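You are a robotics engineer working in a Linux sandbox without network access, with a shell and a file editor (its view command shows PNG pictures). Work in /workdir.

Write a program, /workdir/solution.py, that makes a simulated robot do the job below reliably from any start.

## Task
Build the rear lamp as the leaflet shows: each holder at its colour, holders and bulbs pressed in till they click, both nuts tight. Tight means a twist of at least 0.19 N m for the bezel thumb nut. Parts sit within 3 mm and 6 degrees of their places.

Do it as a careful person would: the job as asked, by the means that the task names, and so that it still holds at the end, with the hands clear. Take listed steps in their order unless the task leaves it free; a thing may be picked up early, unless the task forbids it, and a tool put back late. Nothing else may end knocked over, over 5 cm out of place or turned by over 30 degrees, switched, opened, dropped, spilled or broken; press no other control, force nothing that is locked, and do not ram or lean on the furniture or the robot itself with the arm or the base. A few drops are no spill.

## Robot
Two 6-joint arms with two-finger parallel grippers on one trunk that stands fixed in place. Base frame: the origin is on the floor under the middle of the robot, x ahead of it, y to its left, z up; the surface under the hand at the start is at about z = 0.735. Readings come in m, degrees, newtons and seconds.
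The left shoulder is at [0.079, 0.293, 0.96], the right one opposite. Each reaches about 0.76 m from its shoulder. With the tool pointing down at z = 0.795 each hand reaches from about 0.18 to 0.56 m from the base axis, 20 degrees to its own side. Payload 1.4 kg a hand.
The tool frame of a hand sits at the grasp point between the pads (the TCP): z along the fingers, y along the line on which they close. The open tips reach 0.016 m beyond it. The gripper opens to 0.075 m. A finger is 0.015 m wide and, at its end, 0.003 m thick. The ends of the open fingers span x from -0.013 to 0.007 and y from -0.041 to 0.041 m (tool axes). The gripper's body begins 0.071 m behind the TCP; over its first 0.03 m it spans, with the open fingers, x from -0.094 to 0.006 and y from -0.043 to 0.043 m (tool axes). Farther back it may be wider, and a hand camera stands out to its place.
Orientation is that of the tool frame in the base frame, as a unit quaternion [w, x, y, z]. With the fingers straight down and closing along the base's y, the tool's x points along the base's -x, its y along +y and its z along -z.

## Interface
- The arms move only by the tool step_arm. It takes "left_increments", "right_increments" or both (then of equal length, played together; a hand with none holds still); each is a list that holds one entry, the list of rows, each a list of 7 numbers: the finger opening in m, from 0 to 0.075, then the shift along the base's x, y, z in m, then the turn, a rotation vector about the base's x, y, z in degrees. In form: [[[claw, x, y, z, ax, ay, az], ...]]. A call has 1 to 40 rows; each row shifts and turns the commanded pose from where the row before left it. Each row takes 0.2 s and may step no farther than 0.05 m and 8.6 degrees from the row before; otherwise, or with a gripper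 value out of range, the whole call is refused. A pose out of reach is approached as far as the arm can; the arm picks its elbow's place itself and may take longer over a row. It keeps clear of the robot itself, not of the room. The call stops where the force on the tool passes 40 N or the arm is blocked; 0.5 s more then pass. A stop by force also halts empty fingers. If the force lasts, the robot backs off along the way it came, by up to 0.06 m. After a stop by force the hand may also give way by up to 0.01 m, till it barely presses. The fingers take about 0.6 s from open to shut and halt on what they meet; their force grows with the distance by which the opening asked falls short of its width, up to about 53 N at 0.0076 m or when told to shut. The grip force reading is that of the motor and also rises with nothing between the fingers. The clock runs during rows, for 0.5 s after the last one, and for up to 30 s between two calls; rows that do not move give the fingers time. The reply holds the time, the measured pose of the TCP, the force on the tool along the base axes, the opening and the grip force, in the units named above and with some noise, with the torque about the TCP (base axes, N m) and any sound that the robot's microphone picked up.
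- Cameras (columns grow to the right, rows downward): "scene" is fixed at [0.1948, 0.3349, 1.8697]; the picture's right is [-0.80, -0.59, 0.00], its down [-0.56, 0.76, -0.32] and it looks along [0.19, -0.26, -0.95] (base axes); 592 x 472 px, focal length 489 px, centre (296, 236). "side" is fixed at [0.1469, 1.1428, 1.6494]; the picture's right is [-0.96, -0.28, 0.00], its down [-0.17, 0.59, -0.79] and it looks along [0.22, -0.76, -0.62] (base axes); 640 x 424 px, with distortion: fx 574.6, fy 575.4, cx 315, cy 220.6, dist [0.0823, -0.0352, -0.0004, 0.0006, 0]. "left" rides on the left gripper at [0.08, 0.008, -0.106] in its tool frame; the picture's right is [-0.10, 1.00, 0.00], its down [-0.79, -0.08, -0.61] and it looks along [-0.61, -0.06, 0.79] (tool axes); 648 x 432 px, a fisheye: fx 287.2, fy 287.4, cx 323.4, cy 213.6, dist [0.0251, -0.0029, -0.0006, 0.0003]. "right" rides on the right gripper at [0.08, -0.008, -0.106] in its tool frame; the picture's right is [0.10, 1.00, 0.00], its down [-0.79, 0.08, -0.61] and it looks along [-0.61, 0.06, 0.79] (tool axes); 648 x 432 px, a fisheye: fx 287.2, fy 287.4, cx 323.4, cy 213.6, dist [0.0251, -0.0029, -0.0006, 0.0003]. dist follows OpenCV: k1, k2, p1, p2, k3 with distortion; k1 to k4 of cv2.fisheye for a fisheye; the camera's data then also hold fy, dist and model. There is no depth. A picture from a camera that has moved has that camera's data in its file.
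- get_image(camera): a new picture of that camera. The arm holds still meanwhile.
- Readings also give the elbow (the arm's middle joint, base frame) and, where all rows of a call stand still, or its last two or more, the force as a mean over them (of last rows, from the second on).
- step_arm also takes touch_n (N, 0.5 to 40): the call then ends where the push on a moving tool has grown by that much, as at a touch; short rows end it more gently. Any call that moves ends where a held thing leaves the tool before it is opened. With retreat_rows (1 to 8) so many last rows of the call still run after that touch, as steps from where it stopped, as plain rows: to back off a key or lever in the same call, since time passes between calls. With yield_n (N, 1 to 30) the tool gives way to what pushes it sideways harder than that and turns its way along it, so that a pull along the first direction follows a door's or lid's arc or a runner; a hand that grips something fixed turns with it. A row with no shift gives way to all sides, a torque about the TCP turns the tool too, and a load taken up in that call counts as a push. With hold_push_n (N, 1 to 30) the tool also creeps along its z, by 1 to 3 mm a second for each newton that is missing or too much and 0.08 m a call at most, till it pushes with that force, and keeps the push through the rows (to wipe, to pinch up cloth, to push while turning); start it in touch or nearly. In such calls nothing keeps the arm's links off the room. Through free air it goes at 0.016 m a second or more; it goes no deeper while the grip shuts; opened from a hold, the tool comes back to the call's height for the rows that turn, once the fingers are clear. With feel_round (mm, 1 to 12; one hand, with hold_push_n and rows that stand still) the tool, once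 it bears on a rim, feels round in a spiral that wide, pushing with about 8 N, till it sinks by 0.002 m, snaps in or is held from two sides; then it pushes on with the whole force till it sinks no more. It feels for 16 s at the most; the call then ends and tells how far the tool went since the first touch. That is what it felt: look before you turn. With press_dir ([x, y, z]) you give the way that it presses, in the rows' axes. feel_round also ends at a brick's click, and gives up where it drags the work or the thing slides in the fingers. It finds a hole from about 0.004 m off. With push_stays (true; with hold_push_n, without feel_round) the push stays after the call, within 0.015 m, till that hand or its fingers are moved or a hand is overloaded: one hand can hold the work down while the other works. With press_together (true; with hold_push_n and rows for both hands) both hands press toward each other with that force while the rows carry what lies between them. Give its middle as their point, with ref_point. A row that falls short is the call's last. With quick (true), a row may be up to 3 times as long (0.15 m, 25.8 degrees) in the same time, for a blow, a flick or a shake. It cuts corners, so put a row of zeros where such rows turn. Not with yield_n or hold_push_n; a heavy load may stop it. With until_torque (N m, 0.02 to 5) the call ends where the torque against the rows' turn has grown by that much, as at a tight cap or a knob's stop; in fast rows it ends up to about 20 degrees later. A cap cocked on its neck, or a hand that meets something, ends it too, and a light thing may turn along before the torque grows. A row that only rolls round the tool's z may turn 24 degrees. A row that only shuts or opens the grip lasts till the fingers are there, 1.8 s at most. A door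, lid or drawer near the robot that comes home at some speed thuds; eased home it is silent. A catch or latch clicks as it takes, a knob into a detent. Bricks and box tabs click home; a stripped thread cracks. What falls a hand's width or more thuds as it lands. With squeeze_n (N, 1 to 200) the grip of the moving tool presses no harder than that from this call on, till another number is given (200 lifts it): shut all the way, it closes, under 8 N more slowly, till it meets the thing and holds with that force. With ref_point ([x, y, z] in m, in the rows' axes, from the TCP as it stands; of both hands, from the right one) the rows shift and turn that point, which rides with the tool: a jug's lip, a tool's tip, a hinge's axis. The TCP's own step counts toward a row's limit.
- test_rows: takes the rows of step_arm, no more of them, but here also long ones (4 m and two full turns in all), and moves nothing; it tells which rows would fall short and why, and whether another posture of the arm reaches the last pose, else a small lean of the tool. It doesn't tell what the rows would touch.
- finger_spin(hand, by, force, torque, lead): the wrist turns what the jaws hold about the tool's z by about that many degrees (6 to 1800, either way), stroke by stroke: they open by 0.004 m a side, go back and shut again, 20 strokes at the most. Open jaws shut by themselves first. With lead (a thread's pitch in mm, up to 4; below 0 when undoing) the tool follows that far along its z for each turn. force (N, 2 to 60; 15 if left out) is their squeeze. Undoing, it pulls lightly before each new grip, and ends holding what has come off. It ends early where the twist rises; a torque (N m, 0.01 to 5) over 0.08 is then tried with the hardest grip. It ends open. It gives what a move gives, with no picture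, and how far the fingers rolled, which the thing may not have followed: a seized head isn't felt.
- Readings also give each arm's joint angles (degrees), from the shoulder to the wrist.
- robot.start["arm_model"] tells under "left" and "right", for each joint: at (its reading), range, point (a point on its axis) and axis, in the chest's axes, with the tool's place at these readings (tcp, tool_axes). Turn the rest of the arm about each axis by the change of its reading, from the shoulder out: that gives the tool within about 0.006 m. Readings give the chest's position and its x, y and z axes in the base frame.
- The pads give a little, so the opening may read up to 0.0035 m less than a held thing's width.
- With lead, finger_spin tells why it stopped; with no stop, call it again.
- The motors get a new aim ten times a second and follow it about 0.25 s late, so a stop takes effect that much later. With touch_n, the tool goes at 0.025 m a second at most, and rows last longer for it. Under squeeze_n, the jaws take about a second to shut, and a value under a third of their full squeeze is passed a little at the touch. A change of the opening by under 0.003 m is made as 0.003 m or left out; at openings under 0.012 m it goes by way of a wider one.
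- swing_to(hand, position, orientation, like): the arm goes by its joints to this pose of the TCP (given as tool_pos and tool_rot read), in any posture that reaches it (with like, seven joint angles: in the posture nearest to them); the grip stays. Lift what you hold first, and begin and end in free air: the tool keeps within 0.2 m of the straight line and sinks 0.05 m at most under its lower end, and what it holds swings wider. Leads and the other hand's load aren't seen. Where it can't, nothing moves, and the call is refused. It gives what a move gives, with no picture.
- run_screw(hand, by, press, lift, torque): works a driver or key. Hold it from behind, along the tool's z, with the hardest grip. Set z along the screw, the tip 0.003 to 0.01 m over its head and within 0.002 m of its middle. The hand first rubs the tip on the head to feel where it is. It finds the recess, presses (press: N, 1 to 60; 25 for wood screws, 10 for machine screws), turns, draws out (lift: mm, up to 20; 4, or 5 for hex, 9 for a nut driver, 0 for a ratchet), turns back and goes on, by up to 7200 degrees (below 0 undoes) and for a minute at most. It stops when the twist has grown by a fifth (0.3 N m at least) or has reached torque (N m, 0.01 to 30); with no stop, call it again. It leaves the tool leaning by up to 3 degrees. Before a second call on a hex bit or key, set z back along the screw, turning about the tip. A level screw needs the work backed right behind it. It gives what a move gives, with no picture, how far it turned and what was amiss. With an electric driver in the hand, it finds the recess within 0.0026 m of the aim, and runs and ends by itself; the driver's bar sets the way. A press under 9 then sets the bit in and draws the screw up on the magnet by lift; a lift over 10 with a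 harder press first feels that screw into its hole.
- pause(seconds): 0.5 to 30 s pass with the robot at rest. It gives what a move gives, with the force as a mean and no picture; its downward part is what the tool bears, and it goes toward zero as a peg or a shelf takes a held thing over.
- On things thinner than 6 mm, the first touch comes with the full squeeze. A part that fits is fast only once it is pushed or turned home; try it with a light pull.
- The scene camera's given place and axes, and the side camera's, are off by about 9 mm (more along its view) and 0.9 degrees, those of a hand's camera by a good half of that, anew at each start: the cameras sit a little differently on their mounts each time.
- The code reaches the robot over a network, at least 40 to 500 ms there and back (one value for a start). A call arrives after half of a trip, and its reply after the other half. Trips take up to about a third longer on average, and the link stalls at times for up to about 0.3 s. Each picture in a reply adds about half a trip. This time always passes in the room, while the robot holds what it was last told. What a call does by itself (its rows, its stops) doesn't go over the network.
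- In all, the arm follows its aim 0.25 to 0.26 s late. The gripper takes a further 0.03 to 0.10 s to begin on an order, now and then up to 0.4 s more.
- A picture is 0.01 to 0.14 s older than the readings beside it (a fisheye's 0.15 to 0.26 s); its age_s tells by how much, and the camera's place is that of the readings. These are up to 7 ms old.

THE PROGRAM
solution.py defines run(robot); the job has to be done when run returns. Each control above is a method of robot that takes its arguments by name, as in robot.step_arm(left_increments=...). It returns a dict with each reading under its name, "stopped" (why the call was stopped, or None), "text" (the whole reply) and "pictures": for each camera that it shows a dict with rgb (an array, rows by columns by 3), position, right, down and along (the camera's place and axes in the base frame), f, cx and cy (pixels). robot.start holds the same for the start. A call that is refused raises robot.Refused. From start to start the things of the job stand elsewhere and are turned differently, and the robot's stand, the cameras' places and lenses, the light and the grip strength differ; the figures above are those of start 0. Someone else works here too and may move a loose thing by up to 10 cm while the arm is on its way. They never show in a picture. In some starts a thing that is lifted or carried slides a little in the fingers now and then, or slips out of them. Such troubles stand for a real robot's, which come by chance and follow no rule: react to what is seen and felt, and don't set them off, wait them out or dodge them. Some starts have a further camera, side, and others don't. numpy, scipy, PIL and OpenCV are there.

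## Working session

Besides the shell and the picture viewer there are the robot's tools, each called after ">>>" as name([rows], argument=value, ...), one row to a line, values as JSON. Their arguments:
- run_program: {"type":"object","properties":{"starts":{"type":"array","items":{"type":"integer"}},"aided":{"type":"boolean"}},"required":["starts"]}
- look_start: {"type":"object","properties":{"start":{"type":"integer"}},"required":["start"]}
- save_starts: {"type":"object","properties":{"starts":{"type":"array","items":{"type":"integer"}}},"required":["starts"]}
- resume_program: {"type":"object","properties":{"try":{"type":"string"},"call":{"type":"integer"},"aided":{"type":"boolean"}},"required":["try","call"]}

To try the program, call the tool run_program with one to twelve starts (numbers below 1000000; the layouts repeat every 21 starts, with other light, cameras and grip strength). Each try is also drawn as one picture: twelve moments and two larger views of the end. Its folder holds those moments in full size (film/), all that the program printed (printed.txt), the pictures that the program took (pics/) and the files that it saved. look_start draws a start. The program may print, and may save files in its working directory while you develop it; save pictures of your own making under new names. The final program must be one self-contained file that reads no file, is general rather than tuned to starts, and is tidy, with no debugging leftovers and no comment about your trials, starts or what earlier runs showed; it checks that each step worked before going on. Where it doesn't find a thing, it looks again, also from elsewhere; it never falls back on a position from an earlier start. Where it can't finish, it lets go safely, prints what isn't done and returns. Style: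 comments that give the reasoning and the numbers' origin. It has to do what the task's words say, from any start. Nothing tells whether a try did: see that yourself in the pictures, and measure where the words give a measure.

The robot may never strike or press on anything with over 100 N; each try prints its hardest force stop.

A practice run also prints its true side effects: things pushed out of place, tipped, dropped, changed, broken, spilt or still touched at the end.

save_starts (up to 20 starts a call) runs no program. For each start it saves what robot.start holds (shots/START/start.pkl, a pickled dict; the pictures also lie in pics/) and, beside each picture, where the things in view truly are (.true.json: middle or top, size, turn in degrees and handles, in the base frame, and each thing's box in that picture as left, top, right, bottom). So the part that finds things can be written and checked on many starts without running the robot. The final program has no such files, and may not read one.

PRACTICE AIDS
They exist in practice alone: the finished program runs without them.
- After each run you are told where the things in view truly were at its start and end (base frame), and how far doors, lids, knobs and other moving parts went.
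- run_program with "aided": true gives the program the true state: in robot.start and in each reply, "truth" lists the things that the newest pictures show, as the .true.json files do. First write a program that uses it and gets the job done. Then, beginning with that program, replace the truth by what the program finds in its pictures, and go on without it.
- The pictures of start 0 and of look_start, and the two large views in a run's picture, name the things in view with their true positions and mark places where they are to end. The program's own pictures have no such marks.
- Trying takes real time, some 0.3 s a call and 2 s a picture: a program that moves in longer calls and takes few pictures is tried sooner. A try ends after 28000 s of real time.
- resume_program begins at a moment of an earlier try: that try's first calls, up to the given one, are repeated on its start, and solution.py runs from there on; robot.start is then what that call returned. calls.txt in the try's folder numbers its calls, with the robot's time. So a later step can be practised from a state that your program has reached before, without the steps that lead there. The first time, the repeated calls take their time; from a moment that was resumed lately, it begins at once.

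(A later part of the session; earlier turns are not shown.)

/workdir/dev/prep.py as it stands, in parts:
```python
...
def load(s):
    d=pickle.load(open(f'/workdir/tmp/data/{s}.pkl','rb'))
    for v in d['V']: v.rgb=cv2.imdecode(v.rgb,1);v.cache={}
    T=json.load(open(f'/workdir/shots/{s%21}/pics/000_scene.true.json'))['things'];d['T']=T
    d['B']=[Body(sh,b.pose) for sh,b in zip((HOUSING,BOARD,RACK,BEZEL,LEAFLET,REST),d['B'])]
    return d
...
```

```bash
cd /workdir && cat src/p5_find.py src/p5b_parts.py
```

```text
# ----------------------------------------------------------------------------------------------
# Finding things
# ----------------------------------------------------------------------------------------------

# Colours against the table's, as View.colours gives them, with their spread.
COLOURS = {"orange": ((0.55, -0.34, 0.4), (0.12, 0.14, 0.5)),
           "red": ((1.0, 0.06, 0.3), (0.25, 0.1, 0.6)),
           "blue": ((-0.14, 0.58, 0.1), (0.12, 0.15, 0.6)),
           "white": ((0.14, 0.16, 0.55), (0.08, 0.08, 0.25)),
           "deck": ((0.19, 0.11, -0.6), (0.1, 0.1, 0.3))}


def likeness(colours, name):
    mean, sd = COLOURS[name]
    return np.exp(-0.5 * np.sum(((colours - np.float32(mean)) / np.float32(sd)) ** 2, -1))


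def ring_mean(image, inner, outer):
    """The mean of an image over a ring round each pixel."""
    r = np.hypot(*np.meshgrid(span(outer, 1), span(outer, 1)))
    ring = np.float32((r >= inner) & (r <= outer))
    return cv2.filter2D(np.float32(image), -1, ring / ring.sum(), borderType=cv2.BORDER_CONSTANT)


def find_rings(view):
    """Rough places of the sockets' coloured rings on the dark deck, from one picture."""
    cell, eye = 1.5 * MM, view.camera.p
    cells = span(0.3, cell)
    plane = grid(eye[0] + cells, eye[1] + cells, [TABLE + DECK * MM]).reshape(len(cells), len(cells), 3)
    uv = view.project(plane)
    colours, shown = sample(view.colours, uv), sample(view.open_pixels(), uv, cv2.INTER_NEAREST)
    dark = shown * (colours[..., 2] < cv2.dilate(colours[..., 2] * shown, np.ones((21, 21))) - 0.3)
    setting = ring_mean(dark, 14, 18) * ring_mean(dark, 0, 4) * (ring_mean(shown, 0, 13) > 0.98)
    rings = {}
    for name in SOCKETS:
        score = ring_mean(likeness(colours, name), 6.5, 10.5) * setting
        if score.max() > 0.2:
            rings[name] = plane.reshape(-1, 3)[score.argmax()]
    spaced = lambda a, b: abs(np.linalg.norm(rings[a] - rings[b]) / abs(SOCKETS[a] - SOCKETS[b]) / MM - 1) < 0.2
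    return {a: place for a, place in rings.items() if any(spaced(a, b) for b in rings if b != a)}


def calibrate_on_housing(views):
    """Finds the housing, and with it the arms' errors: first from the rings, then from all edges."""
    rings = [find_rings(view) for view in views]
    places = {name: [r[name] for r in rings if name in r] for name in SOCKETS}
    if min(map(len, places.values())) < 2:
        raise Trouble("the housing's four sockets are not in sight")
    row = np.array([np.median(p, 0) for p in places.values()])
    along = row[-1] - row[0]
    housing = Body(HOUSING, flat(*row.mean(0)[:2], TABLE, np.arctan2(along[1], along[0]))).expect_level(0.05, 20 * DEG)
    sightings = [(view, np.repeat([[SOCKETS[name] * MM, 0, DECK * MM] for name in r], 2, 0),
                  np.repeat(view.project(np.array(list(r.values()))), 2, 0), np.tile(np.eye(2), (len(r), 1)))
                 for view, r in zip(views, rings) if r]

    def measure(reach):
        for view, local, seen, normal in sightings:
            points = housing.pose.out(local)
            uv = view.project(points)
            offset = np.sum((seen - uv) * normal, 1)
            yield view, housing, points, uv, normal, offset, 1 / (1 + (offset / reach) ** 2) ** 2, np.arange(len(uv))

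    views = [s[0] for s in sightings]
    arms = list({view.arm.hand: view.arm for view in views}.values())
    adjust(views, [housing], measure, (80, 40, 20, 10, 5, 3), arms=arms)
    fit(views, [housing], arms=arms)
    return housing


def search_flat(views, shape, foot, xs, ys, yaws):
    """The level pose within these bounds whose top edges are best borne out by the pictures.
    The pictures' edges are gathered in a map for each height, over which the shape is slid."""
    cell = 2 * MM
    local, tangents, _ = shape.seen_from(EZ)
    level = np.abs(tangents[:, 2]) < 0.1
    local, tangents = local[level][::2], tangents[level][::2]
    heights, layer = np.unique(np.round(local[:, 2] / (3 * MM)), return_inverse=True)
    pad = int(shape.radius / cell) + 2
    nx, ny = int(np.ptp(xs) / cell) + 1, int(np.ptp(ys) / cell) + 1
    plane = grid(xs[0] + cell * np.arange(-pad, nx + pad), ys[0] + cell * np.arange(-pad, ny + pad), [foot])
    maps, weight = np.zeros((len(heights), 8, len(plane)), np.float32), np.full((len(heights), 1, len(plane)), 0.5)
    for view in views:
        near = np.nonzero(np.linalg.norm(plane - view.camera.p, axis=1) < 0.36)[0]
        for k in range(len(heights)):
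            points = plane[near] + EZ * local[layer == k, 2].mean()
            uv = view.project(points)
            shown = sample(view.open_pixels(), uv, cv2.INTER_NEAREST) > 0
            points, uv = points[shown], uv[shown]
            dx, dy = view.project(points + EX * MM) - uv, view.project(points + EY * MM) - uv
            for way, angle in enumerate(np.arange(8) * np.pi / 8):
                maps[k, way, near[shown]] += view.edge_support(uv, (dx * np.cos(angle) + dy * np.sin(angle))[:, ::-1] * [1, -1])
            weight[k, 0, near[shown]] += 1
    maps = np.float32(maps / weight).reshape(len(heights), 8, nx + 2 * pad, ny + 2 * pad)
    found = []
    for yaw in yaws:
        steps = np.round(local @ turn(2, yaw).T / cell).astype(int) + pad
        ways = np.round((np.arctan2(tangents[:, 1], tangents[:, 0]) + yaw) * 8 / np.pi).astype(int) % 8
        score = sum(maps[k, way, i:i + nx, j:j + ny] for k, way, (i, j, _) in zip(layer, ways, steps))
        i, j = np.unravel_index(score.argmax(), score.shape)
        found.append((score[i, j], flat(xs[0] + i * cell, ys[0] + j * cell, foot, yaw)))
    return Body(shape, max(found, key=lambda f: f[0])[1]).expect_level(5 * MM, 2 * DEG)


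def support(views, body, shifts, others=()):
    """How well the pictures' edges bear out the body, at each of these shifts from its pose."""
    total, count = np.zeros(len(shifts)), 0
    for view in views:
        local, tangents, _ = body.visible_edges(view, others)
        points = body.pose.out(local)
        normal = view.across(points, tangents @ body.pose.R.T)[1]
        total += view.edge_support(view.project(points + shifts[:, None]), normal).sum(1)
        count += len(points)
    return total / (count + 20)


# Tints against the table's: middle, direction of the long axis (degrees), long and short spread.
PAINTS = {"table": ((-0.01, 0), 0, 0.04, 0.04), "wood": ((0.375, -0.18), -60, 0.07, 0.028),
          "grey": ((0.18, 0.08), -63, 0.08, 0.04), "orange": ((0.71, -0.75), -75, 0.28, 0.09),
          "red": ((1.2, 0.02), 0, 0.27, 0.13), "blue": ((-0.18, 0.62), 0, 0.12, 0.13),
          "brass": ((0.32, -0.5), -72, 0.18, 0.055), "amber": ((0.62, -0.14), -45, 0.16, 0.1)}
PAINT_OF = {"white": "grey", "clear": "grey", ("lens", "amber"): "orange"}


def paint_of(sort):
    return list(PAINTS).index(PAINT_OF.get(sort) or PAINT_OF.get(sort[1], sort[1]))


def paint_maps(view):
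    """For each paint, the chance that a pixel shows it (0 to 255)."""
    if "paints" not in view.cache:
        tints = cv2.GaussianBlur(view.colours[..., :2], (0, 0), 0.8)
        odds = []
        for middle, way, *sd in PAINTS.values():
            d = (tints - np.float32(middle)) @ np.float32(turn(2, way * DEG)[:2, :2] / sd)
            odds.append((1 + np.sum(d * d, -1) / 6) ** -4 / np.float32(np.sqrt(np.prod(sd))))
        view.cache["paints"] = (255 * np.array(odds) / (sum(odds) + 0.01)).astype(np.uint8)
    return view.cache["paints"]


def blank_out(view, bodies):
    """Takes the grey furniture out of a view's grey paint, so that grey parts stand out."""
    rows, cols = view.rgb.shape[:2]
    rays = view.ray(grid(np.arange(0, rows, 2) + 0.5, np.arange(0, cols, 2) + 0.5)[:, ::-1])
    met = np.any([box.met_by(body.pose.into(view.camera.p), rays @ body.pose.R)
                  for body in bodies if body.shape.grey for box in body.shape.solids if isinstance(box, Box)], 0)
    paint_maps(view)[list(PAINTS).index("grey")] *= np.kron(~met.reshape(rows // 2, -1), np.ones((2, 2), bool))


def room_distance(points, bodies):
    """Distance of points to the table or the nearest of the bodies (up to 15 mm for these)."""
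    gap = points[..., 2] - TABLE
    for body in bodies:
        near = np.sum((points - body.middle) ** 2, -1) < (body.shape.radius + 15 * MM) ** 2
        if near.any():
            gap[near] = np.minimum(gap[near], body.distance(points[near]))
    return gap


class Votes:
    """Cells of space over the table, each with the share of views that show each paint there."""
    CELL = 4 * MM

    def __init__(self, views, xs, ys):
        axes = np.arange(*xs, self.CELL), np.arange(*ys, self.CELL), TABLE + np.arange(6 * MM, 50 * MM, 1.5 * self.CELL)
        self.size, self.cells = tuple(map(len, axes)), grid(*axes)
        votes, self.weight = np.zeros((len(PAINTS), len(self.cells)), np.float32), np.zeros(len(self.cells), np.float32)
        for view in views:
            reach = np.linalg.norm(self.cells - view.camera.p, axis=1)
            near = np.nonzero(reach < 0.34)[0]
            uv = view.project(self.cells[near])
            shown = sample(view.open_pixels(), uv, cv2.INTER_NEAREST) > 0
            near, (col, row) = near[shown], np.round(uv[shown]).astype(int).T
            votes[:, near] += paint_maps(view)[:, row, col] / 255 * (0.2 / reach[near]) ** 2
            self.weight[near] += (0.2 / reach[near]) ** 2
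        self.share = votes / (self.weight + 0.3)

    def peaks(self, sort, bodies, count):
        """Places where a part of this sort may be, likeliest first."""
        kind, share = KINDS[sort[0]], self.share[paint_of(sort)].reshape(self.size)
        blur = kind.width / 4 / self.CELL
        share = ndimage.gaussian_filter(share, (blur, blur, 0)) - ndimage.gaussian_filter(share, (2.5 * blur, 2.5 * blur, 0))
        some = share > 0.02
        height = room_distance(self.cells[some.ravel()], bodies)
        share[some] *= np.exp(-0.5 * ((height - min(kind.width, kind.length) / 2) / (7 * MM)) ** 2)
        tops = np.nonzero(((share == ndimage.maximum_filter(share, (5, 5, 9))) & (share > 0.03)).ravel())[0]
        return self.cells[tops[np.argsort(-share.ravel()[tops])][:count]]


def views_of(views, point, radius, count=7):
    """The nearest views that show a ball round the point."""
    ball = point + radius * np.r_[np.eye(3), -np.eye(3)[:2]]
    ranked = sorted((np.linalg.norm(view.camera.p - point) / (view.sees(ball).mean() ** 2 + 1e-3), i) for i, view in enumerate(views))
    return [views[i] for reach, i in ranked[:count] if reach < FARTHEST]


def unrest(kind, poses, bodies):
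    """By how much a part at these poses sinks into things, or lacks support to some side."""
    skin = poses.out(kind.skin)
    gap = room_distance(skin, bodies)
    out = (skin - poses.out(kind.middle[None])) @ turn(2, np.arange(8) * np.pi / 4)[..., 0].T
    return np.maximum(-gap.min(-1), np.where(out > -3 * MM, gap[..., None], 1).min(-2).max(-1))


def likely_poses(views, sort, centre, reach, bodies, count=3):
    """Tries a part in every direction and at every shift within reach against the pictures'
    edges and paints. A small shift only slides its outline, so each view is scored once."""
    kind, frames = KINDS[sort[0]], directions(14 * DEG)
    shifts = grid(span(reach, 1.5 * MM), span(reach, 1.5 * MM), span(12 * MM, 2 * MM))
    score = np.zeros((len(frames), len(shifts)), np.float32)
    for view in views:
        toward = unit(view.camera.p - centre) @ frames
        R = frames @ turn(2, np.arctan2(toward[:, 1], toward[:, 0]))
        outline = kind.outlines[np.round(np.arccos(np.clip(toward[:, 2], -1, 1)) / np.pi * 36).astype(int)]
        pose = Pose(centre - R @ kind.middle, R)
        uv, normal = view.across(pose.out(outline[..., :3]).reshape(-1, 3), (outline[..., 3:] @ np.swapaxes(R, 1, 2)).reshape(-1, 3))
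        way = np.round(np.arctan2(normal[:, 1], normal[:, 0]) * 8 / np.pi).astype(int).reshape(len(R), -1) % 8
        slide = np.round(view.project(centre + shifts) - view.project(centre)).astype(int)
        low, size, pad = slide.min(0), np.ptp(slide, axis=0) + 1, 200
        shown = view.open_pixels()
        maps = np.concatenate([view.edge_maps(), paint_maps(view)[None, paint_of(sort)]]) * shown + 60 * (1 - shown)
        windows = np.lib.stride_tricks.sliding_window_view(np.pad(maps, ((0, 0), (pad, pad), (pad, pad)), constant_values=60), size[::-1], (1, 2))
        for layer, pixels, weight in ((way, uv.reshape(len(R), -1, 2), 0.7), (8, view.project(pose.out(kind.core)), 0.3)):
            corner = np.clip(np.round(pixels).astype(int) + low + pad, 0, np.array(windows.shape[2:0:-1]) - 1)
            total = windows[layer, corner[..., 1], corner[..., 0]].sum(1, dtype=np.uint16)
            score += total[:, slide[:, 1] - low[1], slide[:, 0] - low[0]] * np.float32(weight / 255 / pixels.shape[1] / len(views))
    best = np.argpartition(-score, 6, axis=1)[:, :6].ravel()
    which = np.repeat(np.arange(len(frames)), 6)
    poses = Pose(centre + shifts[best] - frames[which] @ kind.middle, frames[which])
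    score = score[which, best] - 0.015 * np.maximum(unrest(kind, poses, bodies) / MM - 2.5, 0)
    score[which == 0] += 0.04                   # upright is usual, and a rack's hole hides the foot
    found = []
    for k in np.argsort(-score):
        if score[k] < max(0.2, score.max() - 0.06) or len(found) == count:
            break
        if all(angle_between(poses[k].axis, pose.axis) > 40 * DEG for pose in found):
            found.append(poses[k])
    return found


def paint_share(views, part, others):
    """How much of what shows of the part has its paint."""
    points, shares = part.pose.out(part.kind.core), []
    for view in views:
        shown = view.sees(points)
        for body in others:
            shown &= ~body.hides(points, view.camera.p)
        shares += list(sample(paint_maps(view)[paint_of(part.sort)], view.project(points[shown])) / 255)
    return np.mean(shares) if shares else 0.0


FIXED = VIEW_SD / 100


def refine(views, part, others, reaches=(3, 2)):
    """Fits a part to views that stay as they are, and rates the result (0 to 1)."""
    tools = [view.tool for view in views]
    fit(views, [part], others, reaches, view_sd=VIEW_SD / 2)
    edges, paint = agreement(views, part, others)[0], paint_share(views, part, others)
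    for view, tool in zip(views, tools):
        view.put(tool)
    gap = unrest(part.kind, part.pose, others)
    part.detail = (edges, paint, gap / MM)
    return 0.7 * edges + 0.3 * paint - 0.03 * max(abs(gap) / MM - 2, 0)


def find_parts(views, wanted, bodies, xs, ys):
    """The wanted parts (sort: number) that show within the bounds, beside the known bodies."""
    for view in views:
        blank_out(view, bodies)
    votes, found = Votes(views, xs, ys), []
    for sort, number in wanted.items():
        kind, rated = KINDS[sort[0]], []
        for centre in votes.peaks(sort, bodies + found, 2 * number + 3):
            near, others = views_of(views, centre, kind.width / 2), [b for b in bodies + found if b.distance(centre) < 0.06]
            if len(near) < 2:
                continue
            for pose in likely_poses(near, sort, centre, 15 * MM if sort[0] == "bulb" else 9 * MM, others):
                part = Part(sort, pose).expect([3 * MM] * 3, [6 * DEG] * 3)
                part.rating = refine(near, part, others)
                rated.append((part.rating, part))
        find_parts.log += [p for _, p in rated]
        for rating, part in sorted(rated, key=lambda r: -r[0]):
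            apart = all(np.linalg.norm(part.middle - p.middle) > 0.4 * (kind.width + p.kind.width) for p in found)
            if rating > 0.3 and apart and sum(p.sort == sort for p in found) < number:
                found.append(part)
    return found
```

```bash
cd /workdir && cat src/p6_rig.py dev/lab.py dev/prep.py dev/u6.py dev/u10.py dev/collect.py dev/build.py dev/sub.py dev/vw.py dev/cat.py dev/t6.py
```

```text
# ----------------------------------------------------------------------------------------------
# Moving. Poses are true ones; the arm's model turns them into what the motors have to read.
# ----------------------------------------------------------------------------------------------

WIDE = 0.075


class Rig:
    def __init__(self, robot):
        self.robot, self.reply = robot, robot.start
        self.arms = {hand: Arm(hand) for hand in HANDS}
        self.mount = dict(RECKONED_MOUNT)
        self.aim = {hand: self.reading(hand) for hand in HANDS}       # the commanded poses
        self.drift = {hand: np.zeros(6) for hand in HANDS}            # the model's error just here
        self.opening = {hand: WIDE for hand in HANDS}

    def reading(self, hand):
        turned = Rotation.from_quat(np.roll(self.reply[hand + "_tool_rot"], -1))
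        return Pose(self.reply[hand + "_tool_pos"], turned.as_matrix())

    def joints(self, hand):
        return self.arms[hand].inverse(self.reading(hand))

    def tool(self, hand):
        return self.arms[hand].true_pose(self.joints(hand)).nudged(self.drift[hand])

    def width(self, hand):
        return self.reply[hand + "_gripper_width"]

    def force(self, hand):
        return np.array(self.reply.get(hand + "_mean force") or self.reply[hand + "_force"])

    def look(self, hand):
        picture = self.robot.get_image(camera=hand)["pictures"][hand]
        return View(picture, self.arms[hand], self.mount[hand], self.width(hand))

    def trust(self, view):
        """Moves from here on start at the place where this view was found to be."""
        self.drift[view.arm.hand] = view.tool.minus(view.reckoned())

    def call(self, control, **arguments):
        try:
            self.reply = getattr(self.robot, control)(**arguments)
        except self.robot.Refused as refusal:
            raise Trouble(f"{control} was refused: {refusal}")
        return self.reply

    def play(self, paths, **options):
        """Sends the hands through lists of commanded poses. Returns why they stopped, or None."""
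        longest = max(map(len, paths.values()))
        for first in range(0, longest, 40):
            rows, passed = {}, {hand: [self.aim[hand]] for hand in paths}
            for hand, path in paths.items():
                passed[hand] += [path[min(i, len(path) - 1)] for i in range(first, min(first + 40, longest))]
                steps = [b.minus(a) for a, b in zip(passed[hand], passed[hand][1:])]
                rows[hand + "_increments"] = [[[self.opening[hand], *map(float, s[:3]), *map(float, s[3:] / DEG)] for s in steps]]
            stopped = self.call("step_arm", **rows, **options)["stopped"]
            for hand in paths:          # after a stop, the command stays as far along as the tool got
                off = [np.linalg.norm(pose.minus(self.reading(hand)) * np.repeat([1, 0.2], 3)) for pose in passed[hand]]
                self.aim[hand] = passed[hand][np.argmin(off) if stopped else -1]
            if stopped:
                return stopped
        return None

    def joint_path(self, hand, goals, pace=0.035):
        """Commanded poses along straight lines in joint space, within a row's limits."""
        arm, path = self.arms[hand], []
        q = arm.inverse(self.aim[hand])
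        for goal in goals:
            fine = arm.forward(np.linspace(q, goal, 21))
            fastest = max(np.linalg.norm(np.diff(fine.p, axis=0), axis=1).max() / pace,
                          np.linalg.norm(logm(fine.R[1:] @ np.swapaxes(fine.R[:-1], 1, 2)), axis=1).max() / (230 * DEG * pace))
            path += [arm.forward(x) for x in np.linspace(q, goal, int(20 * fastest) + 2)[1:]]
            q = goal
        return path

    def go(self, hand, *poses, pace=0.035, rest=2, **options):
        self.drift[hand] = np.zeros(6)
        path = self.joint_path(hand, [self.arms[hand].joints_for(pose) for pose in poses], pace)
        return self.play({hand: path + path[-1:] * rest}, **options)

    def line_path(self, hand, goal, pace):
        """Commanded poses that take the tool straight from where it is to the goal."""
        arm, here = self.arms[hand], self.tool(hand)
        step, lag = goal.minus(here), arm.inverse(self.aim[hand]) - self.joints(hand)
        n = int(max(np.linalg.norm(step[:3]), np.linalg.norm(step[3:]) * 0.27) / pace) + 1
        return [arm.forward(arm.joints_for(here.nudged(step * (i + 1) / n).nudged(-self.drift[hand])) + lag) for i in range(n)]

    def line(self, hand, goal, pace=0.01, rest=1, **options):
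        path = self.line_path(hand, goal, pace)
        return self.play({hand: path + path[-1:] * rest}, **options)

    def shift(self, hand, shift, pace=0.01, rest=2, **options):
        """Moves the command itself, whatever the tool does: the arm is a spring."""
        n = int(np.linalg.norm(shift) / pace) + 1
        path = [self.aim[hand].shifted(np.multiply(shift, (i + 1) / n)) for i in range(n)]
        return self.play({hand: path + path[-1:] * rest}, **options)

    def settle(self, hand, goal, within=0.8 * MM, tries=4):
        """Every move ends about a millimetre off at random, so small ones follow until one fits."""
        for _ in range(tries):
            off = goal.minus(self.tool(hand))
            if np.linalg.norm(off[:3]) < within and np.linalg.norm(off[3:]) < 1 * DEG:
                break
            self.line(hand, goal)

    def set_fingers(self, hand, opening, **options):
        self.opening[hand] = float(np.clip(opening, 0, WIDE))
        self.play({hand: [self.aim[hand]] * 3}, **options)


"""dev helpers for trials"""
import sys,pickle,time,os
from S import *
np.set_printoptions(precision=2,suppress=True,linewidth=200)
s6=np.r_[[MM]*3,[DEG]*3];sc=np.r_[[DEG]*6,[MM]*3,[DEG]*6]
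OUT=None
def say(*a):
    global OUT
    if OUT is None: OUT=open('out.txt','w')
    print(*a,file=OUT,flush=True)
def aimed(arm,target,heading,tilt,dist):
    """tool pose whose camera sees target in the middle of its free field"""
    R=lean(heading,tilt);m=RECKONED_MOUNT[arm.hand];d=R@unit([-0.36,0,0.93])
    return Pose(target-d*dist-R@m.p,R)
def park(g,h):
    p=np.array([0.27,SIDE[h]*0.45,0.95]);g.go(h,Pose(p,lean(g.arms[h].bearing(p),0)))
def survey(g):
    V=[]
    for h in HANDS: park(g,h)
    for h in HANDS:
        a=g.arms[h];s=SIDE[h];p=np.array([0.27,s*0.1,0.86]);g.go(h,Pose(p,lean(a.bearing(p),-25*DEG)),rest=2)
        F=[g.look(h)]
        for w in (0.03,0.055): g.set_fingers(h,w);F.append(g.look(h))
        g.set_fingers(h,WIDE)
        a.table_tint=np.median(tint(F[0].smooth)[60:200,200:450].reshape(-1,2),0)
        g.mount[h],f=calibrate_mount(F);say(h,'mount',f,g.mount[h].minus(RECKONED_MOUNT[h])/s6)
        for b,r,z,hd,t in SURVEY:
            p=a.base+r*turn(2,s*b*DEG)[:,0];p[2]=z
            g.go(h,Pose(p,lean(s*(b+hd)*DEG,t*DEG)),rest=2);V.append(g.look(h))
        park(g,h)
    return V
SURVEY=[(-30, 0.42, 0.87, 90, -30), (-45, 0.4, 0.87, 75, 30), (-40, 0.42, 0.87, 45, 30), (-50, 0.52, 0.9, 45, 20), (-35, 0.38, 0.87, 30, 30), (-30, 0.54, 0.87, 30, 20), (-25, 0.5, 0.87, 0, 10), (-5, 0.38, 0.87, 30, -10), (20, 0.34, 0.87, -15, 10), (0, 0.46, 0.87, -30, 10), (5, 0.48, 0.87, -90, 0), (30, 0.48, 0.87, -90, -10), (25, 0.52, 0.87, 45, 20), (25, 0.48, 0.87, 90, -10)]
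def more(V,B):
    bz=B[3].pose;L=search_flat(V,LEAFLET,TABLE,bz.p[0]+np.array([0.03,0.15]),bz.p[1]+np.array([-.2,.2]),-np.pi/2+span(20*DEG,0.5*DEG))
    fit(V[::2],[L],B)
    return [L,Body(REST,flat(*bz.p[:2],TABLE,bz.yaw))]
def furnish(g,V):
    H=calibrate_on_housing(V);arms=list(g.arms.values())
    for v in V: v.put(v.reckoned())
    ac=-np.pi/2+span(20*DEG,0.7*DEG)
    B=[H,search_flat(V,BOARD,TABLE,(0.4,0.62),(0.2,0.55),ac),search_flat(V,RACK,TABLE,(0.4,0.62),(-0.55,-0.2),np.r_[ac,ac+np.pi]),search_flat(V,BEZEL,0.759,(0.5,0.72),(-0.2,0.2),ac)]
    fit(V,B,arms=arms,reaches=(3,3,2))
    B+=more(V,B)
    say('res',(np.array([v.tool.minus(v.reckoned()) for v in V])/s6).std(0),[np.round(agreement(V,b,B),2) for b in B])
    for a in arms: say(a.hand,a.error/sc)
    for b in B: say(b.pose.p*1000,b.pose.yaw/DEG)
    return B
def dump(name,g,**k):
    for v in k.get('V',[]): v.cache={}
    r=g.robot;g.robot=None;rep=g.reply;g.reply={a:b for a,b in rep.items() if a!='pictures'}
    pickle.dump(dict(g=g,**k),open(name,'wb'));g.robot=r;g.reply=rep
def restore(path,robot):
    d=pickle.load(open(path,'rb'));g=d['g'];g.robot=robot;g.reply=robot.start;return d
def st(g,h,tag=''):
    r=g.reply;t=g.tool(h)
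    say(tag,'t',r['t'],'p',t.p*1000,'aim-read',(g.aim[h].p-g.reading(h).p)*1000,'F',r[h+'_force'],'w',r[h+'_gripper_width'],r[h+'_grasp_force'],'|',r['stopped'],'|',[l for l in r['text'].split('\n') if not l.startswith(('left_','right_','t:','chest'))])
def locate(views,body,others=(),r=0.006,step=0.0015,zs=(0,)):
    sh=grid(span(r,step),span(r,step),zs);s=support(views,body,sh,others);body.pose=body.pose.shifted(sh[s.argmax()]);return s.max()
def near(V,p,n=6):
    return sorted([v for v in V if v.sees(p[None]).all()],key=lambda v:np.linalg.norm(v.camera.p-p))[:n]
def shot(name,views,bodies,others=(),crop=None,scale=2):
    import vw
    ims=[]
    for v in views:
        im=(255*(v.rgb/255)**0.7).astype(np.uint8);o=np.zeros(2)
        if crop is not None:
            o=np.round(v.project(crop[0])-crop[1]).astype(int);im=cv2.warpAffine(im,np.float32([[1,0,-o[0]],[0,1,-o[1]]]),(2*crop[1],2*crop[1]))
        im=cv2.resize(im,None,fx=scale,fy=scale,interpolation=cv2.INTER_CUBIC)
        for b in bodies:
            l,t,n=b.visible_edges(v,[*bodies,*others])
            for u in (v.project(b.pose.out(l))-o+0.5)*scale-0.5: cv2.circle(im,(int(u[0]*8),int(u[1]*8)),7,(255,0,255),-1,cv2.LINE_AA,3)
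        ims.append(im)
    if name: vw.grid(ims,min(len(ims),4),name)
    return ims
def find_housing(g,H,h='right',guess=None):
    a=g.arms[h];U=[]
    for y,hd in ((-0.1,20),(0.02,50)):
        g.go(h,Pose([0.36,y*-SIDE[h],0.88],lean(-SIDE[h]*hd*DEG,5*DEG)));U.append(g.look(h))
    c=H.pose.p if guess is None else guess
    b=search_flat(U,HOUSING,TABLE,c[0]+np.array([-.02,.02]),c[1]+np.array([-.02,.02]),H.pose.yaw+span(4*DEG,0.5*DEG));fit(U,[b]);H.pose=b.pose;H.expect_level(1*MM,0.3*DEG)
    say('housing',H.pose.p*1000,H.pose.yaw/DEG,agreement(U,H))
def pick(g,h,b,height,heading,tilt,opening,others,squeeze=None,tag=''):
    R=lean(heading,tilt);G=lambda:Pose(b.pose.out([0,0,height]),R)
    g.opening[h]=opening;up=g.tool(h);up.p[2]=max(up.p[2],0.88);g.go(h,up,G().shifted(EZ*0.1));g.go(h,G().shifted(-R[:,2]*0.045))
    v=g.look(h);locate([v],b,others,0.004,0.001);b.expect([3*MM,3*MM,0.7*MM],[1*DEG]*3);fit([v],[b],others,view_sd=VIEW_SD/30);say(tag,'pre',b.pose.p*1000,agreement([v],b,others))
    g.line(h,G().shifted(-R[:,2]*0.015));g.line(h,G(),pace=0.005);g.settle(h,G());st(g,h,'at')
    g.set_fingers(h,0,**({'squeeze_n':squeeze} if squeeze else {'squeeze_n':200}));g.play({h:[g.aim[h]]*3});st(g,h,'shut')
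    held=g.tool(h).inv()@b.pose;held.p[1]=0
    g.shift(h,[0,0,0.06]);st(g,h,'lifted')
    return inhand(g,h,b,held,tag)
def inhand(g,h,b,held,tag='',v=None):
    v=v or g.look(h);b.pose=v.tool@held;b.expect([2*MM,0.5*MM,1.5*MM],[1*DEG,4*DEG,1*DEG],v.tool.R);fit([v],[b],view_sd=VIEW_SD/100);new=v.tool.inv()@b.pose
    say(tag,'inhand',new.minus(held)/s6,agreement([v],b));shot(f'in_{tag}.png',[v],[b],crop=(b.middle,90),scale=3);return new
def hover(g,h,b,held,H,target,heading,tag='',gap=0.02,others=()):
    R=lean(heading,0);a=held.axis;tilt=np.arctan2(-a[0],-a[2]);R=lean(heading,tilt);R=swing(R@a,EZ)@R
    T=lambda:Pose(target()-R@held.p,R)
    up=g.tool(h);up.p[2]=max(up.p[2],0.88);g.go(h,up,T().shifted(EZ*(gap+0.06)));g.go(h,T().shifted(EZ*gap))
    v=g.look(h);held=inhand(g,h,b,held,tag+'h',v);H.expect([0.01*MM]*3,[0.01*DEG]*3);fit([v],[H],[b,*others]);g.trust(v);say('drift',g.drift[h]/s6,agreement([v],H,[b,*others]))
    R=swing(R@held.axis,EZ)@R;T=Pose(target()-R@held.p,R);g.settle(h,T.shifted(EZ*gap));return held,T
def pst(g,h,held,target,tag):
    r=g.reply;P=g.tool(h)@held
    say(tag,'off',(P.p-target)*1000,'axis',P.axis[:2]/DEG,'lag',(g.aim[h].p-g.reading(h).p)*1000,'F',g.force(h),'w',r[h+'_gripper_width'],'|',(r['stopped'] or '')[:60],'|',[l for l in r['text'].split('\n') if not l.startswith(('left','right','t:','chest','stopped'))])
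def probe(g,h,held,T,target,offs,depth,push=0.008,d=EY):
    for o in offs:
        U=T.shifted(d*o*MM);g.line(h,U.shifted(EZ*0.004));g.settle(h,U.shifted(EZ*0.004),0.5*MM,6);pst(g,h,held,target,f'above {o}')
        g.line(h,U.shifted(EZ*-depth),pace=0.003,touch_n=3);pst(g,h,held,target,'   touch')
        g.shift(h,[0,0,-push]);pst(g,h,held,target,'   push')
        g.shift(h,[0,0,push+0.004]);g.line(h,U.shifted(EZ*0.008))
from lab import *
import lab,glob,json
def load(s):
    d=pickle.load(open(f'/workdir/tmp/data/{s}.pkl','rb'))
    for v in d['V']: v.rgb=cv2.imdecode(v.rgb,1);v.cache={}
    T=json.load(open(f'/workdir/shots/{s%21}/pics/000_scene.true.json'))['things'];d['T']=T
    d['B']=[Body(sh,b.pose) for sh,b in zip((HOUSING,BOARD,RACK,BEZEL,LEAFLET,REST),d['B'])]
    return d
if __name__=='__main__':
  lab.OUT=open('/dev/null','w')
  for f in sorted(glob.glob(f'/workdir/runs/{sys.argv[1]}_start*/state.pkl')):
    s=int(f.split('start')[1].split('/')[0]);d=pickle.load(open(f,'rb'));V=d['V'];g=d['g'];png=[v.rgb for v in V]
    for v in V: v.rgb=cv2.imdecode(v.rgb,1)
    t=time.time()
    try: B=furnish(g,V)
    except Trouble as e: print(s,e);continue
    T={t['name']:t for t in json.load(open(f'/workdir/shots/{s%21}/pics/000_scene.true.json'))['things']}
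    print(s,round(time.time()-t),'res',(np.array([v.tool.minus(v.reckoned()) for v in V])/s6).std(0),[float(round(agreement(V[::3],b,B)[0],2)) for b in B],'dH',(B[0].pose.p-T['rear lamp housing']['centre'])[:2]*1000,'dZ',(B[3].pose.p-T['lamp bezel']['centre'])[:2]*1000,flush=True)
    for v,p in zip(V,png): v.rgb=p;v.cache={}
    pickle.dump(dict(g=g,V=V,B=B),open(f'/workdir/tmp/data/{s}.pkl','wb'))
from prep import *
import vw
def crops(V,p,B,n=2):
    half=int(p.shape.radius*287/0.2*1.25);U=views_of(V,p.middle,0.012,n)
    return [cv2.resize(i,(130,130),interpolation=cv2.INTER_AREA) for i in shot(None,U,[p],[b for b in B if b is not p],(p.middle,half),3)]
if __name__=='__main__':
  for s in [int(a) for a in sys.argv[1:]]:
    d=load(s);V=d['V'];B=d['B'];off=np.r_[(B[0].pose.p-d['T'][0]['centre'])[:2],0];find_parts.log=[]
    t=time.time();F=find_parts(V,STOCK,B,(0.28,0.8),(-0.68,0.72));print('==',s,len(F),round(time.time()-t))
    out=[]
    for p in F:
        T=[t for t in d['T'] if (p.sort[0] in t['name'].split()[-1])]
        e=[(np.linalg.norm(p.middle-off-t['centre'])*1000,t) for t in T];e=min(e,key=lambda x:x[0]) if e else (99,None)
        tilt=np.degrees(np.arccos(p.pose.axis[2]));rest=[q.rating for q in find_parts.log if q.sort==p.sort and q not in F and all(np.linalg.norm(q.middle-f.middle)>0.012 for f in F)]
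        out.append(f"{p.sort[1][:2]}{p.sort[0][0]} {p.rating:.2f}/{max(rest+[0]):.2f} "+(f"e{e[0]:.0f},{tilt-e[1]['tilt']:.0f}" if e[0]<30 else f't{tilt:.0f}'))
    print(' | '.join(out),flush=True)
    pickle.dump((F,find_parts.log),open(f'../tmp/data/F{s}.pkl','wb'))
  vw.grid([i for p in F for i in crops(V,p,B+F)],12)
from u6 import *
ims=[];lab=[]
for a in sys.argv[1:]:
    s,ks=a.split(':');d=load(int(s));F,log=pickle.load(open(f'../tmp/data/F{s}.pkl','rb'))
    for p in F:
        if p.sort[0] in ks.split(',') or f'{p.sort[1][:2]}{p.sort[0][0]}' in ks.split(','):
            p.shape=KINDS[p.sort[0]].shape;c=crops(d['V'],p,d['B']+F,4);ims+=c+[c[0]*0]*(4-len(c));lab+=[f'{s} {p.rating:.2f}',np.round(p.detail,2),'','']
vw.grid(ims,12,labels=lab)
import sys; sys.path.insert(0,'/workdir/dev')
from lab import *
def run(robot):
    g=Rig(robot);V=survey(g)
    for h in HANDS:
        a=g.arms[h];s=SIDE[h]
        for r,t,bs in ((0.42,0,(-30,-12,6,24,42)),(0.54,20,(36,21,6,-9,-24))):
            for b in bs:
                p=a.base+r*turn(2,s*b*DEG)[:,0];p[2]=0.855
                g.go(h,Pose(p,lean(s*b*DEG,t*DEG)));V.append(g.look(h))
        park(g,h)
    for v in V: v.rgb=cv2.imencode('.png',v.rgb)[1]
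    dump('state.pkl',g,V=V)
import glob,sys
def source(): return ''.join(open(f).read() for f in sorted(glob.glob('/workdir/src/p*.py')))
if __name__=='__main__':
    open('/workdir/dev/S.py','w').write(source())
    if len(sys.argv)>1: open('/workdir/solution.py','w').write(source().rstrip()+'\n')
def sub(f,a,b,n=1):
    f='/workdir/'+f;s=open(f).read();assert s.count(a)>=1,(f,a);open(f,'w').write(s.replace(a,b,n))
import numpy as np,cv2,pickle
from PIL import Image,ImageDraw
def grid(ims,cols,path='/workdir/tmp/m.png',labels=None,scale=1.0):
    ims=[np.clip(i,0,255).astype(np.uint8) for i in ims]
    ims=[np.dstack([i]*3) if i.ndim==2 else i for i in ims]
    if scale!=1: ims=[cv2.resize(i,None,fx=scale,fy=scale,interpolation=cv2.INTER_CUBIC if scale>1 else cv2.INTER_AREA) for i in ims]
    h=max(i.shape[0] for i in ims);w=max(i.shape[1] for i in ims)
    W=Image.new('RGB',(w*cols,h*((len(ims)+cols-1)//cols)));D=ImageDraw.Draw(W)
    for k,i in enumerate(ims):
        W.paste(Image.fromarray(i),((k%cols)*w,(k//cols)*h))
        if labels is not None: D.text(((k%cols)*w+3,(k//cols)*h+2),str(labels[k]),fill=(255,255,0))
    W.save(path)
import sys,numpy as np;from PIL import Image;from vw import grid
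a=sys.argv[1:];cols=int(a.pop(0));sc=float(a.pop(0))
grid([np.array(Image.open(f).convert('RGB')) for f in a],cols,labels=[f.split('/')[-1] for f in a],scale=sc)
from t5 import *
def fused(V,x0,x1,y0,y1,z,res,pw=8,gam=0.7):
    xs=np.arange(x1,x0,-res);ys=np.arange(y1,y0,-res)
    P=grid(xs,ys,[z]).reshape(len(xs),len(ys),3);acc=0;W=1e-9
    for v in V:
        if np.hypot(np.clip(v.camera.p[0],x0,x1)-v.camera.p[0],np.clip(v.camera.p[1],y0,y1)-v.camera.p[1])>0.25: continue
        uv=v.project(P);ok=sample(v.open_pixels(),uv,cv2.INTER_NEAREST)*v.in_picture(P)
        w=ok*np.linalg.norm(P-v.camera.p,axis=-1)**-float(pw)
        acc=acc+sample(v.rgb.astype(np.float32),uv,cv2.INTER_CUBIC)*w[...,None];W=W+w
    return 255*(np.clip(acc/W[...,None],0,255)/255)**gam
def cal(run):
    arms,mounts,V=load(run);H=calibrate_on_housing(V)
    for v in V:
        if not find_rings(v): v.put(v.reckoned())
    return arms,mounts,V,H
if __name__=='__main__':
  ims=[]
  for run in ['005_start13','005_start0']:
    arms,mounts,V,H=cal(run)
    ims.append(fused(V,0.33,0.78,-0.6,0.68,0.744,0.0008,4))
  show(ims,1)
```

View /workdir/start0/pics/000_scene.png

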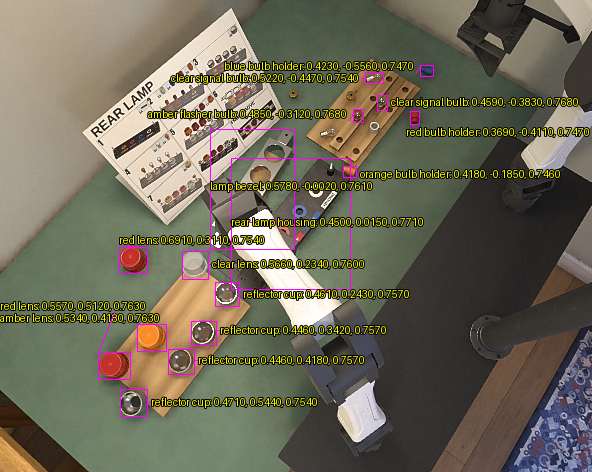

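```bash
cd /workdir && python3 - <<'E'
import json
for t in json.load(open('shots/0/pics/000_scene.true.json'))['things']: print({k:v for k,v in t.items() if k not in('box',)})
E
ls tmp/data; tail -5 runs/010_start106/calls.txt
```

```text
{'name': 'rear lamp housing', 'centre': [0.45, 0.015, 0.771], 'size': [0.36, 0.096, 0.072], 'yaw': -90.0, 'tilt': 0, 'foot_top_z': [0.735, 0.807]}
{'name': 'reflector cup', 'centre': [0.471, 0.544, 0.754], 'size': [0.051, 0.051, 0.026], 'yaw': 21.0, 'tilt': 14, 'foot_top_z': [0.733, 0.775]}
{'name': 'amber lens', 'centre': [0.534, 0.418, 0.763], 'size': [0.058, 0.058, 0.038], 'yaw': -180.0, 'tilt': 0, 'foot_top_z': [0.744, 0.782]}
{'name': 'reflector cup', 'centre': [0.446, 0.418, 0.757], 'size': [0.051, 0.051, 0.026], 'yaw': -180.0, 'tilt': 0, 'foot_top_z': [0.744, 0.77]}
{'name': 'red lens', 'centre': [0.691, 0.311, 0.754], 'size': [0.058, 0.058, 0.038], 'yaw': -146.0, 'tilt': 0, 'foot_top_z': [0.735, 0.773]}
{'name': 'reflector cup', 'centre': [0.446, 0.342, 0.757], 'size': [0.051, 0.051, 0.026], 'yaw': -180.0, 'tilt': 0, 'foot_top_z': [0.744, 0.77]}
{'name': 'red lens', 'centre': [0.557, 0.512, 0.763], 'size': [0.058, 0.058, 0.038], 'yaw': 13.0, 'tilt': 0, 'foot_top_z': [0.744, 0.782]}
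{'name': 'reflector cup', 'centre': [0.461, 0.243, 0.757], 'size': [0.051, 0.051, 0.026], 'yaw': 167.0, 'tilt': 0, 'foot_top_z': [0.744, 0.77]}
{'name': 'clear lens', 'centre': [0.566, 0.234, 0.76], 'size': [0.058, 0.058, 0.038], 'yaw': -2.0, 'tilt': 13, 'foot_top_z': [0.732, 0.788]}
{'name': 'lamp bezel', 'centre': [0.578, -0.002, 0.761], 'size': [0.352, 0.066, 0.005], 'yaw': -83.0, 'tilt': 0, 'foot_top_z': [0.759, 0.764]}
{'name': 'orange bulb holder', 'centre': [0.418, -0.185, 0.746], 'size': [0.023, 0.023, 0.03], 'yaw': 106.0, 'tilt': 90, 'foot_top_z': [0.732, 0.76]}
{'name': 'amber flasher bulb', 'centre': [0.485, -0.312, 0.768], 'size': [0.026, 0.024, 0.047], 'yaw': 0.0, 'tilt': 0, 'foot_top_z': [0.744, 0.791]}
{'name': 'red bulb holder', 'centre': [0.369, -0.411, 0.747], 'size': [0.023, 0.023, 0.03], 'yaw': 31.0, 'tilt': 90, 'foot_top_z': [0.73, 0.763]}
{'name': 'clear signal bulb', 'centre': [0.522, -0.447, 0.754], 'size': [0.026, 0.024, 0.047], 'yaw': -36.0, 'tilt': 81, 'foot_top_z': [0.739, 0.77]}
{'name': 'blue bulb holder', 'centre': [0.423, -0.556, 0.747], 'size': [0.023, 0.023, 0.03], 'yaw': 107.0, 'tilt': 90, 'foot_top_z': [0.73, 0.763]}
{'name': 'clear signal bulb', 'centre': [0.459, -0.383, 0.768], 'size': [0.026, 0.024, 0.047], 'yaw': 142.0, 'tilt': 0, 'foot_top_z': [0.744, 0.791]}
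106.pkl
107.pkl
108.pkl
109.pkl
110.pkl
111.pkl
112.pkl
113.pkl
114.pkl
115.pkl
116.pkl
F106.pkl
F107.pkl
F108.pkl
F109.pkl
F110.pkl
F111.pkl
F112.pkl
F113.pkl
F114.pkl
F115.pkl
F116.pkl
112 166.6 s step_arm
113 166.8 s get_image
114 169.1 s step_arm
115 169.3 s get_image
116 174.2 s step_arm
```

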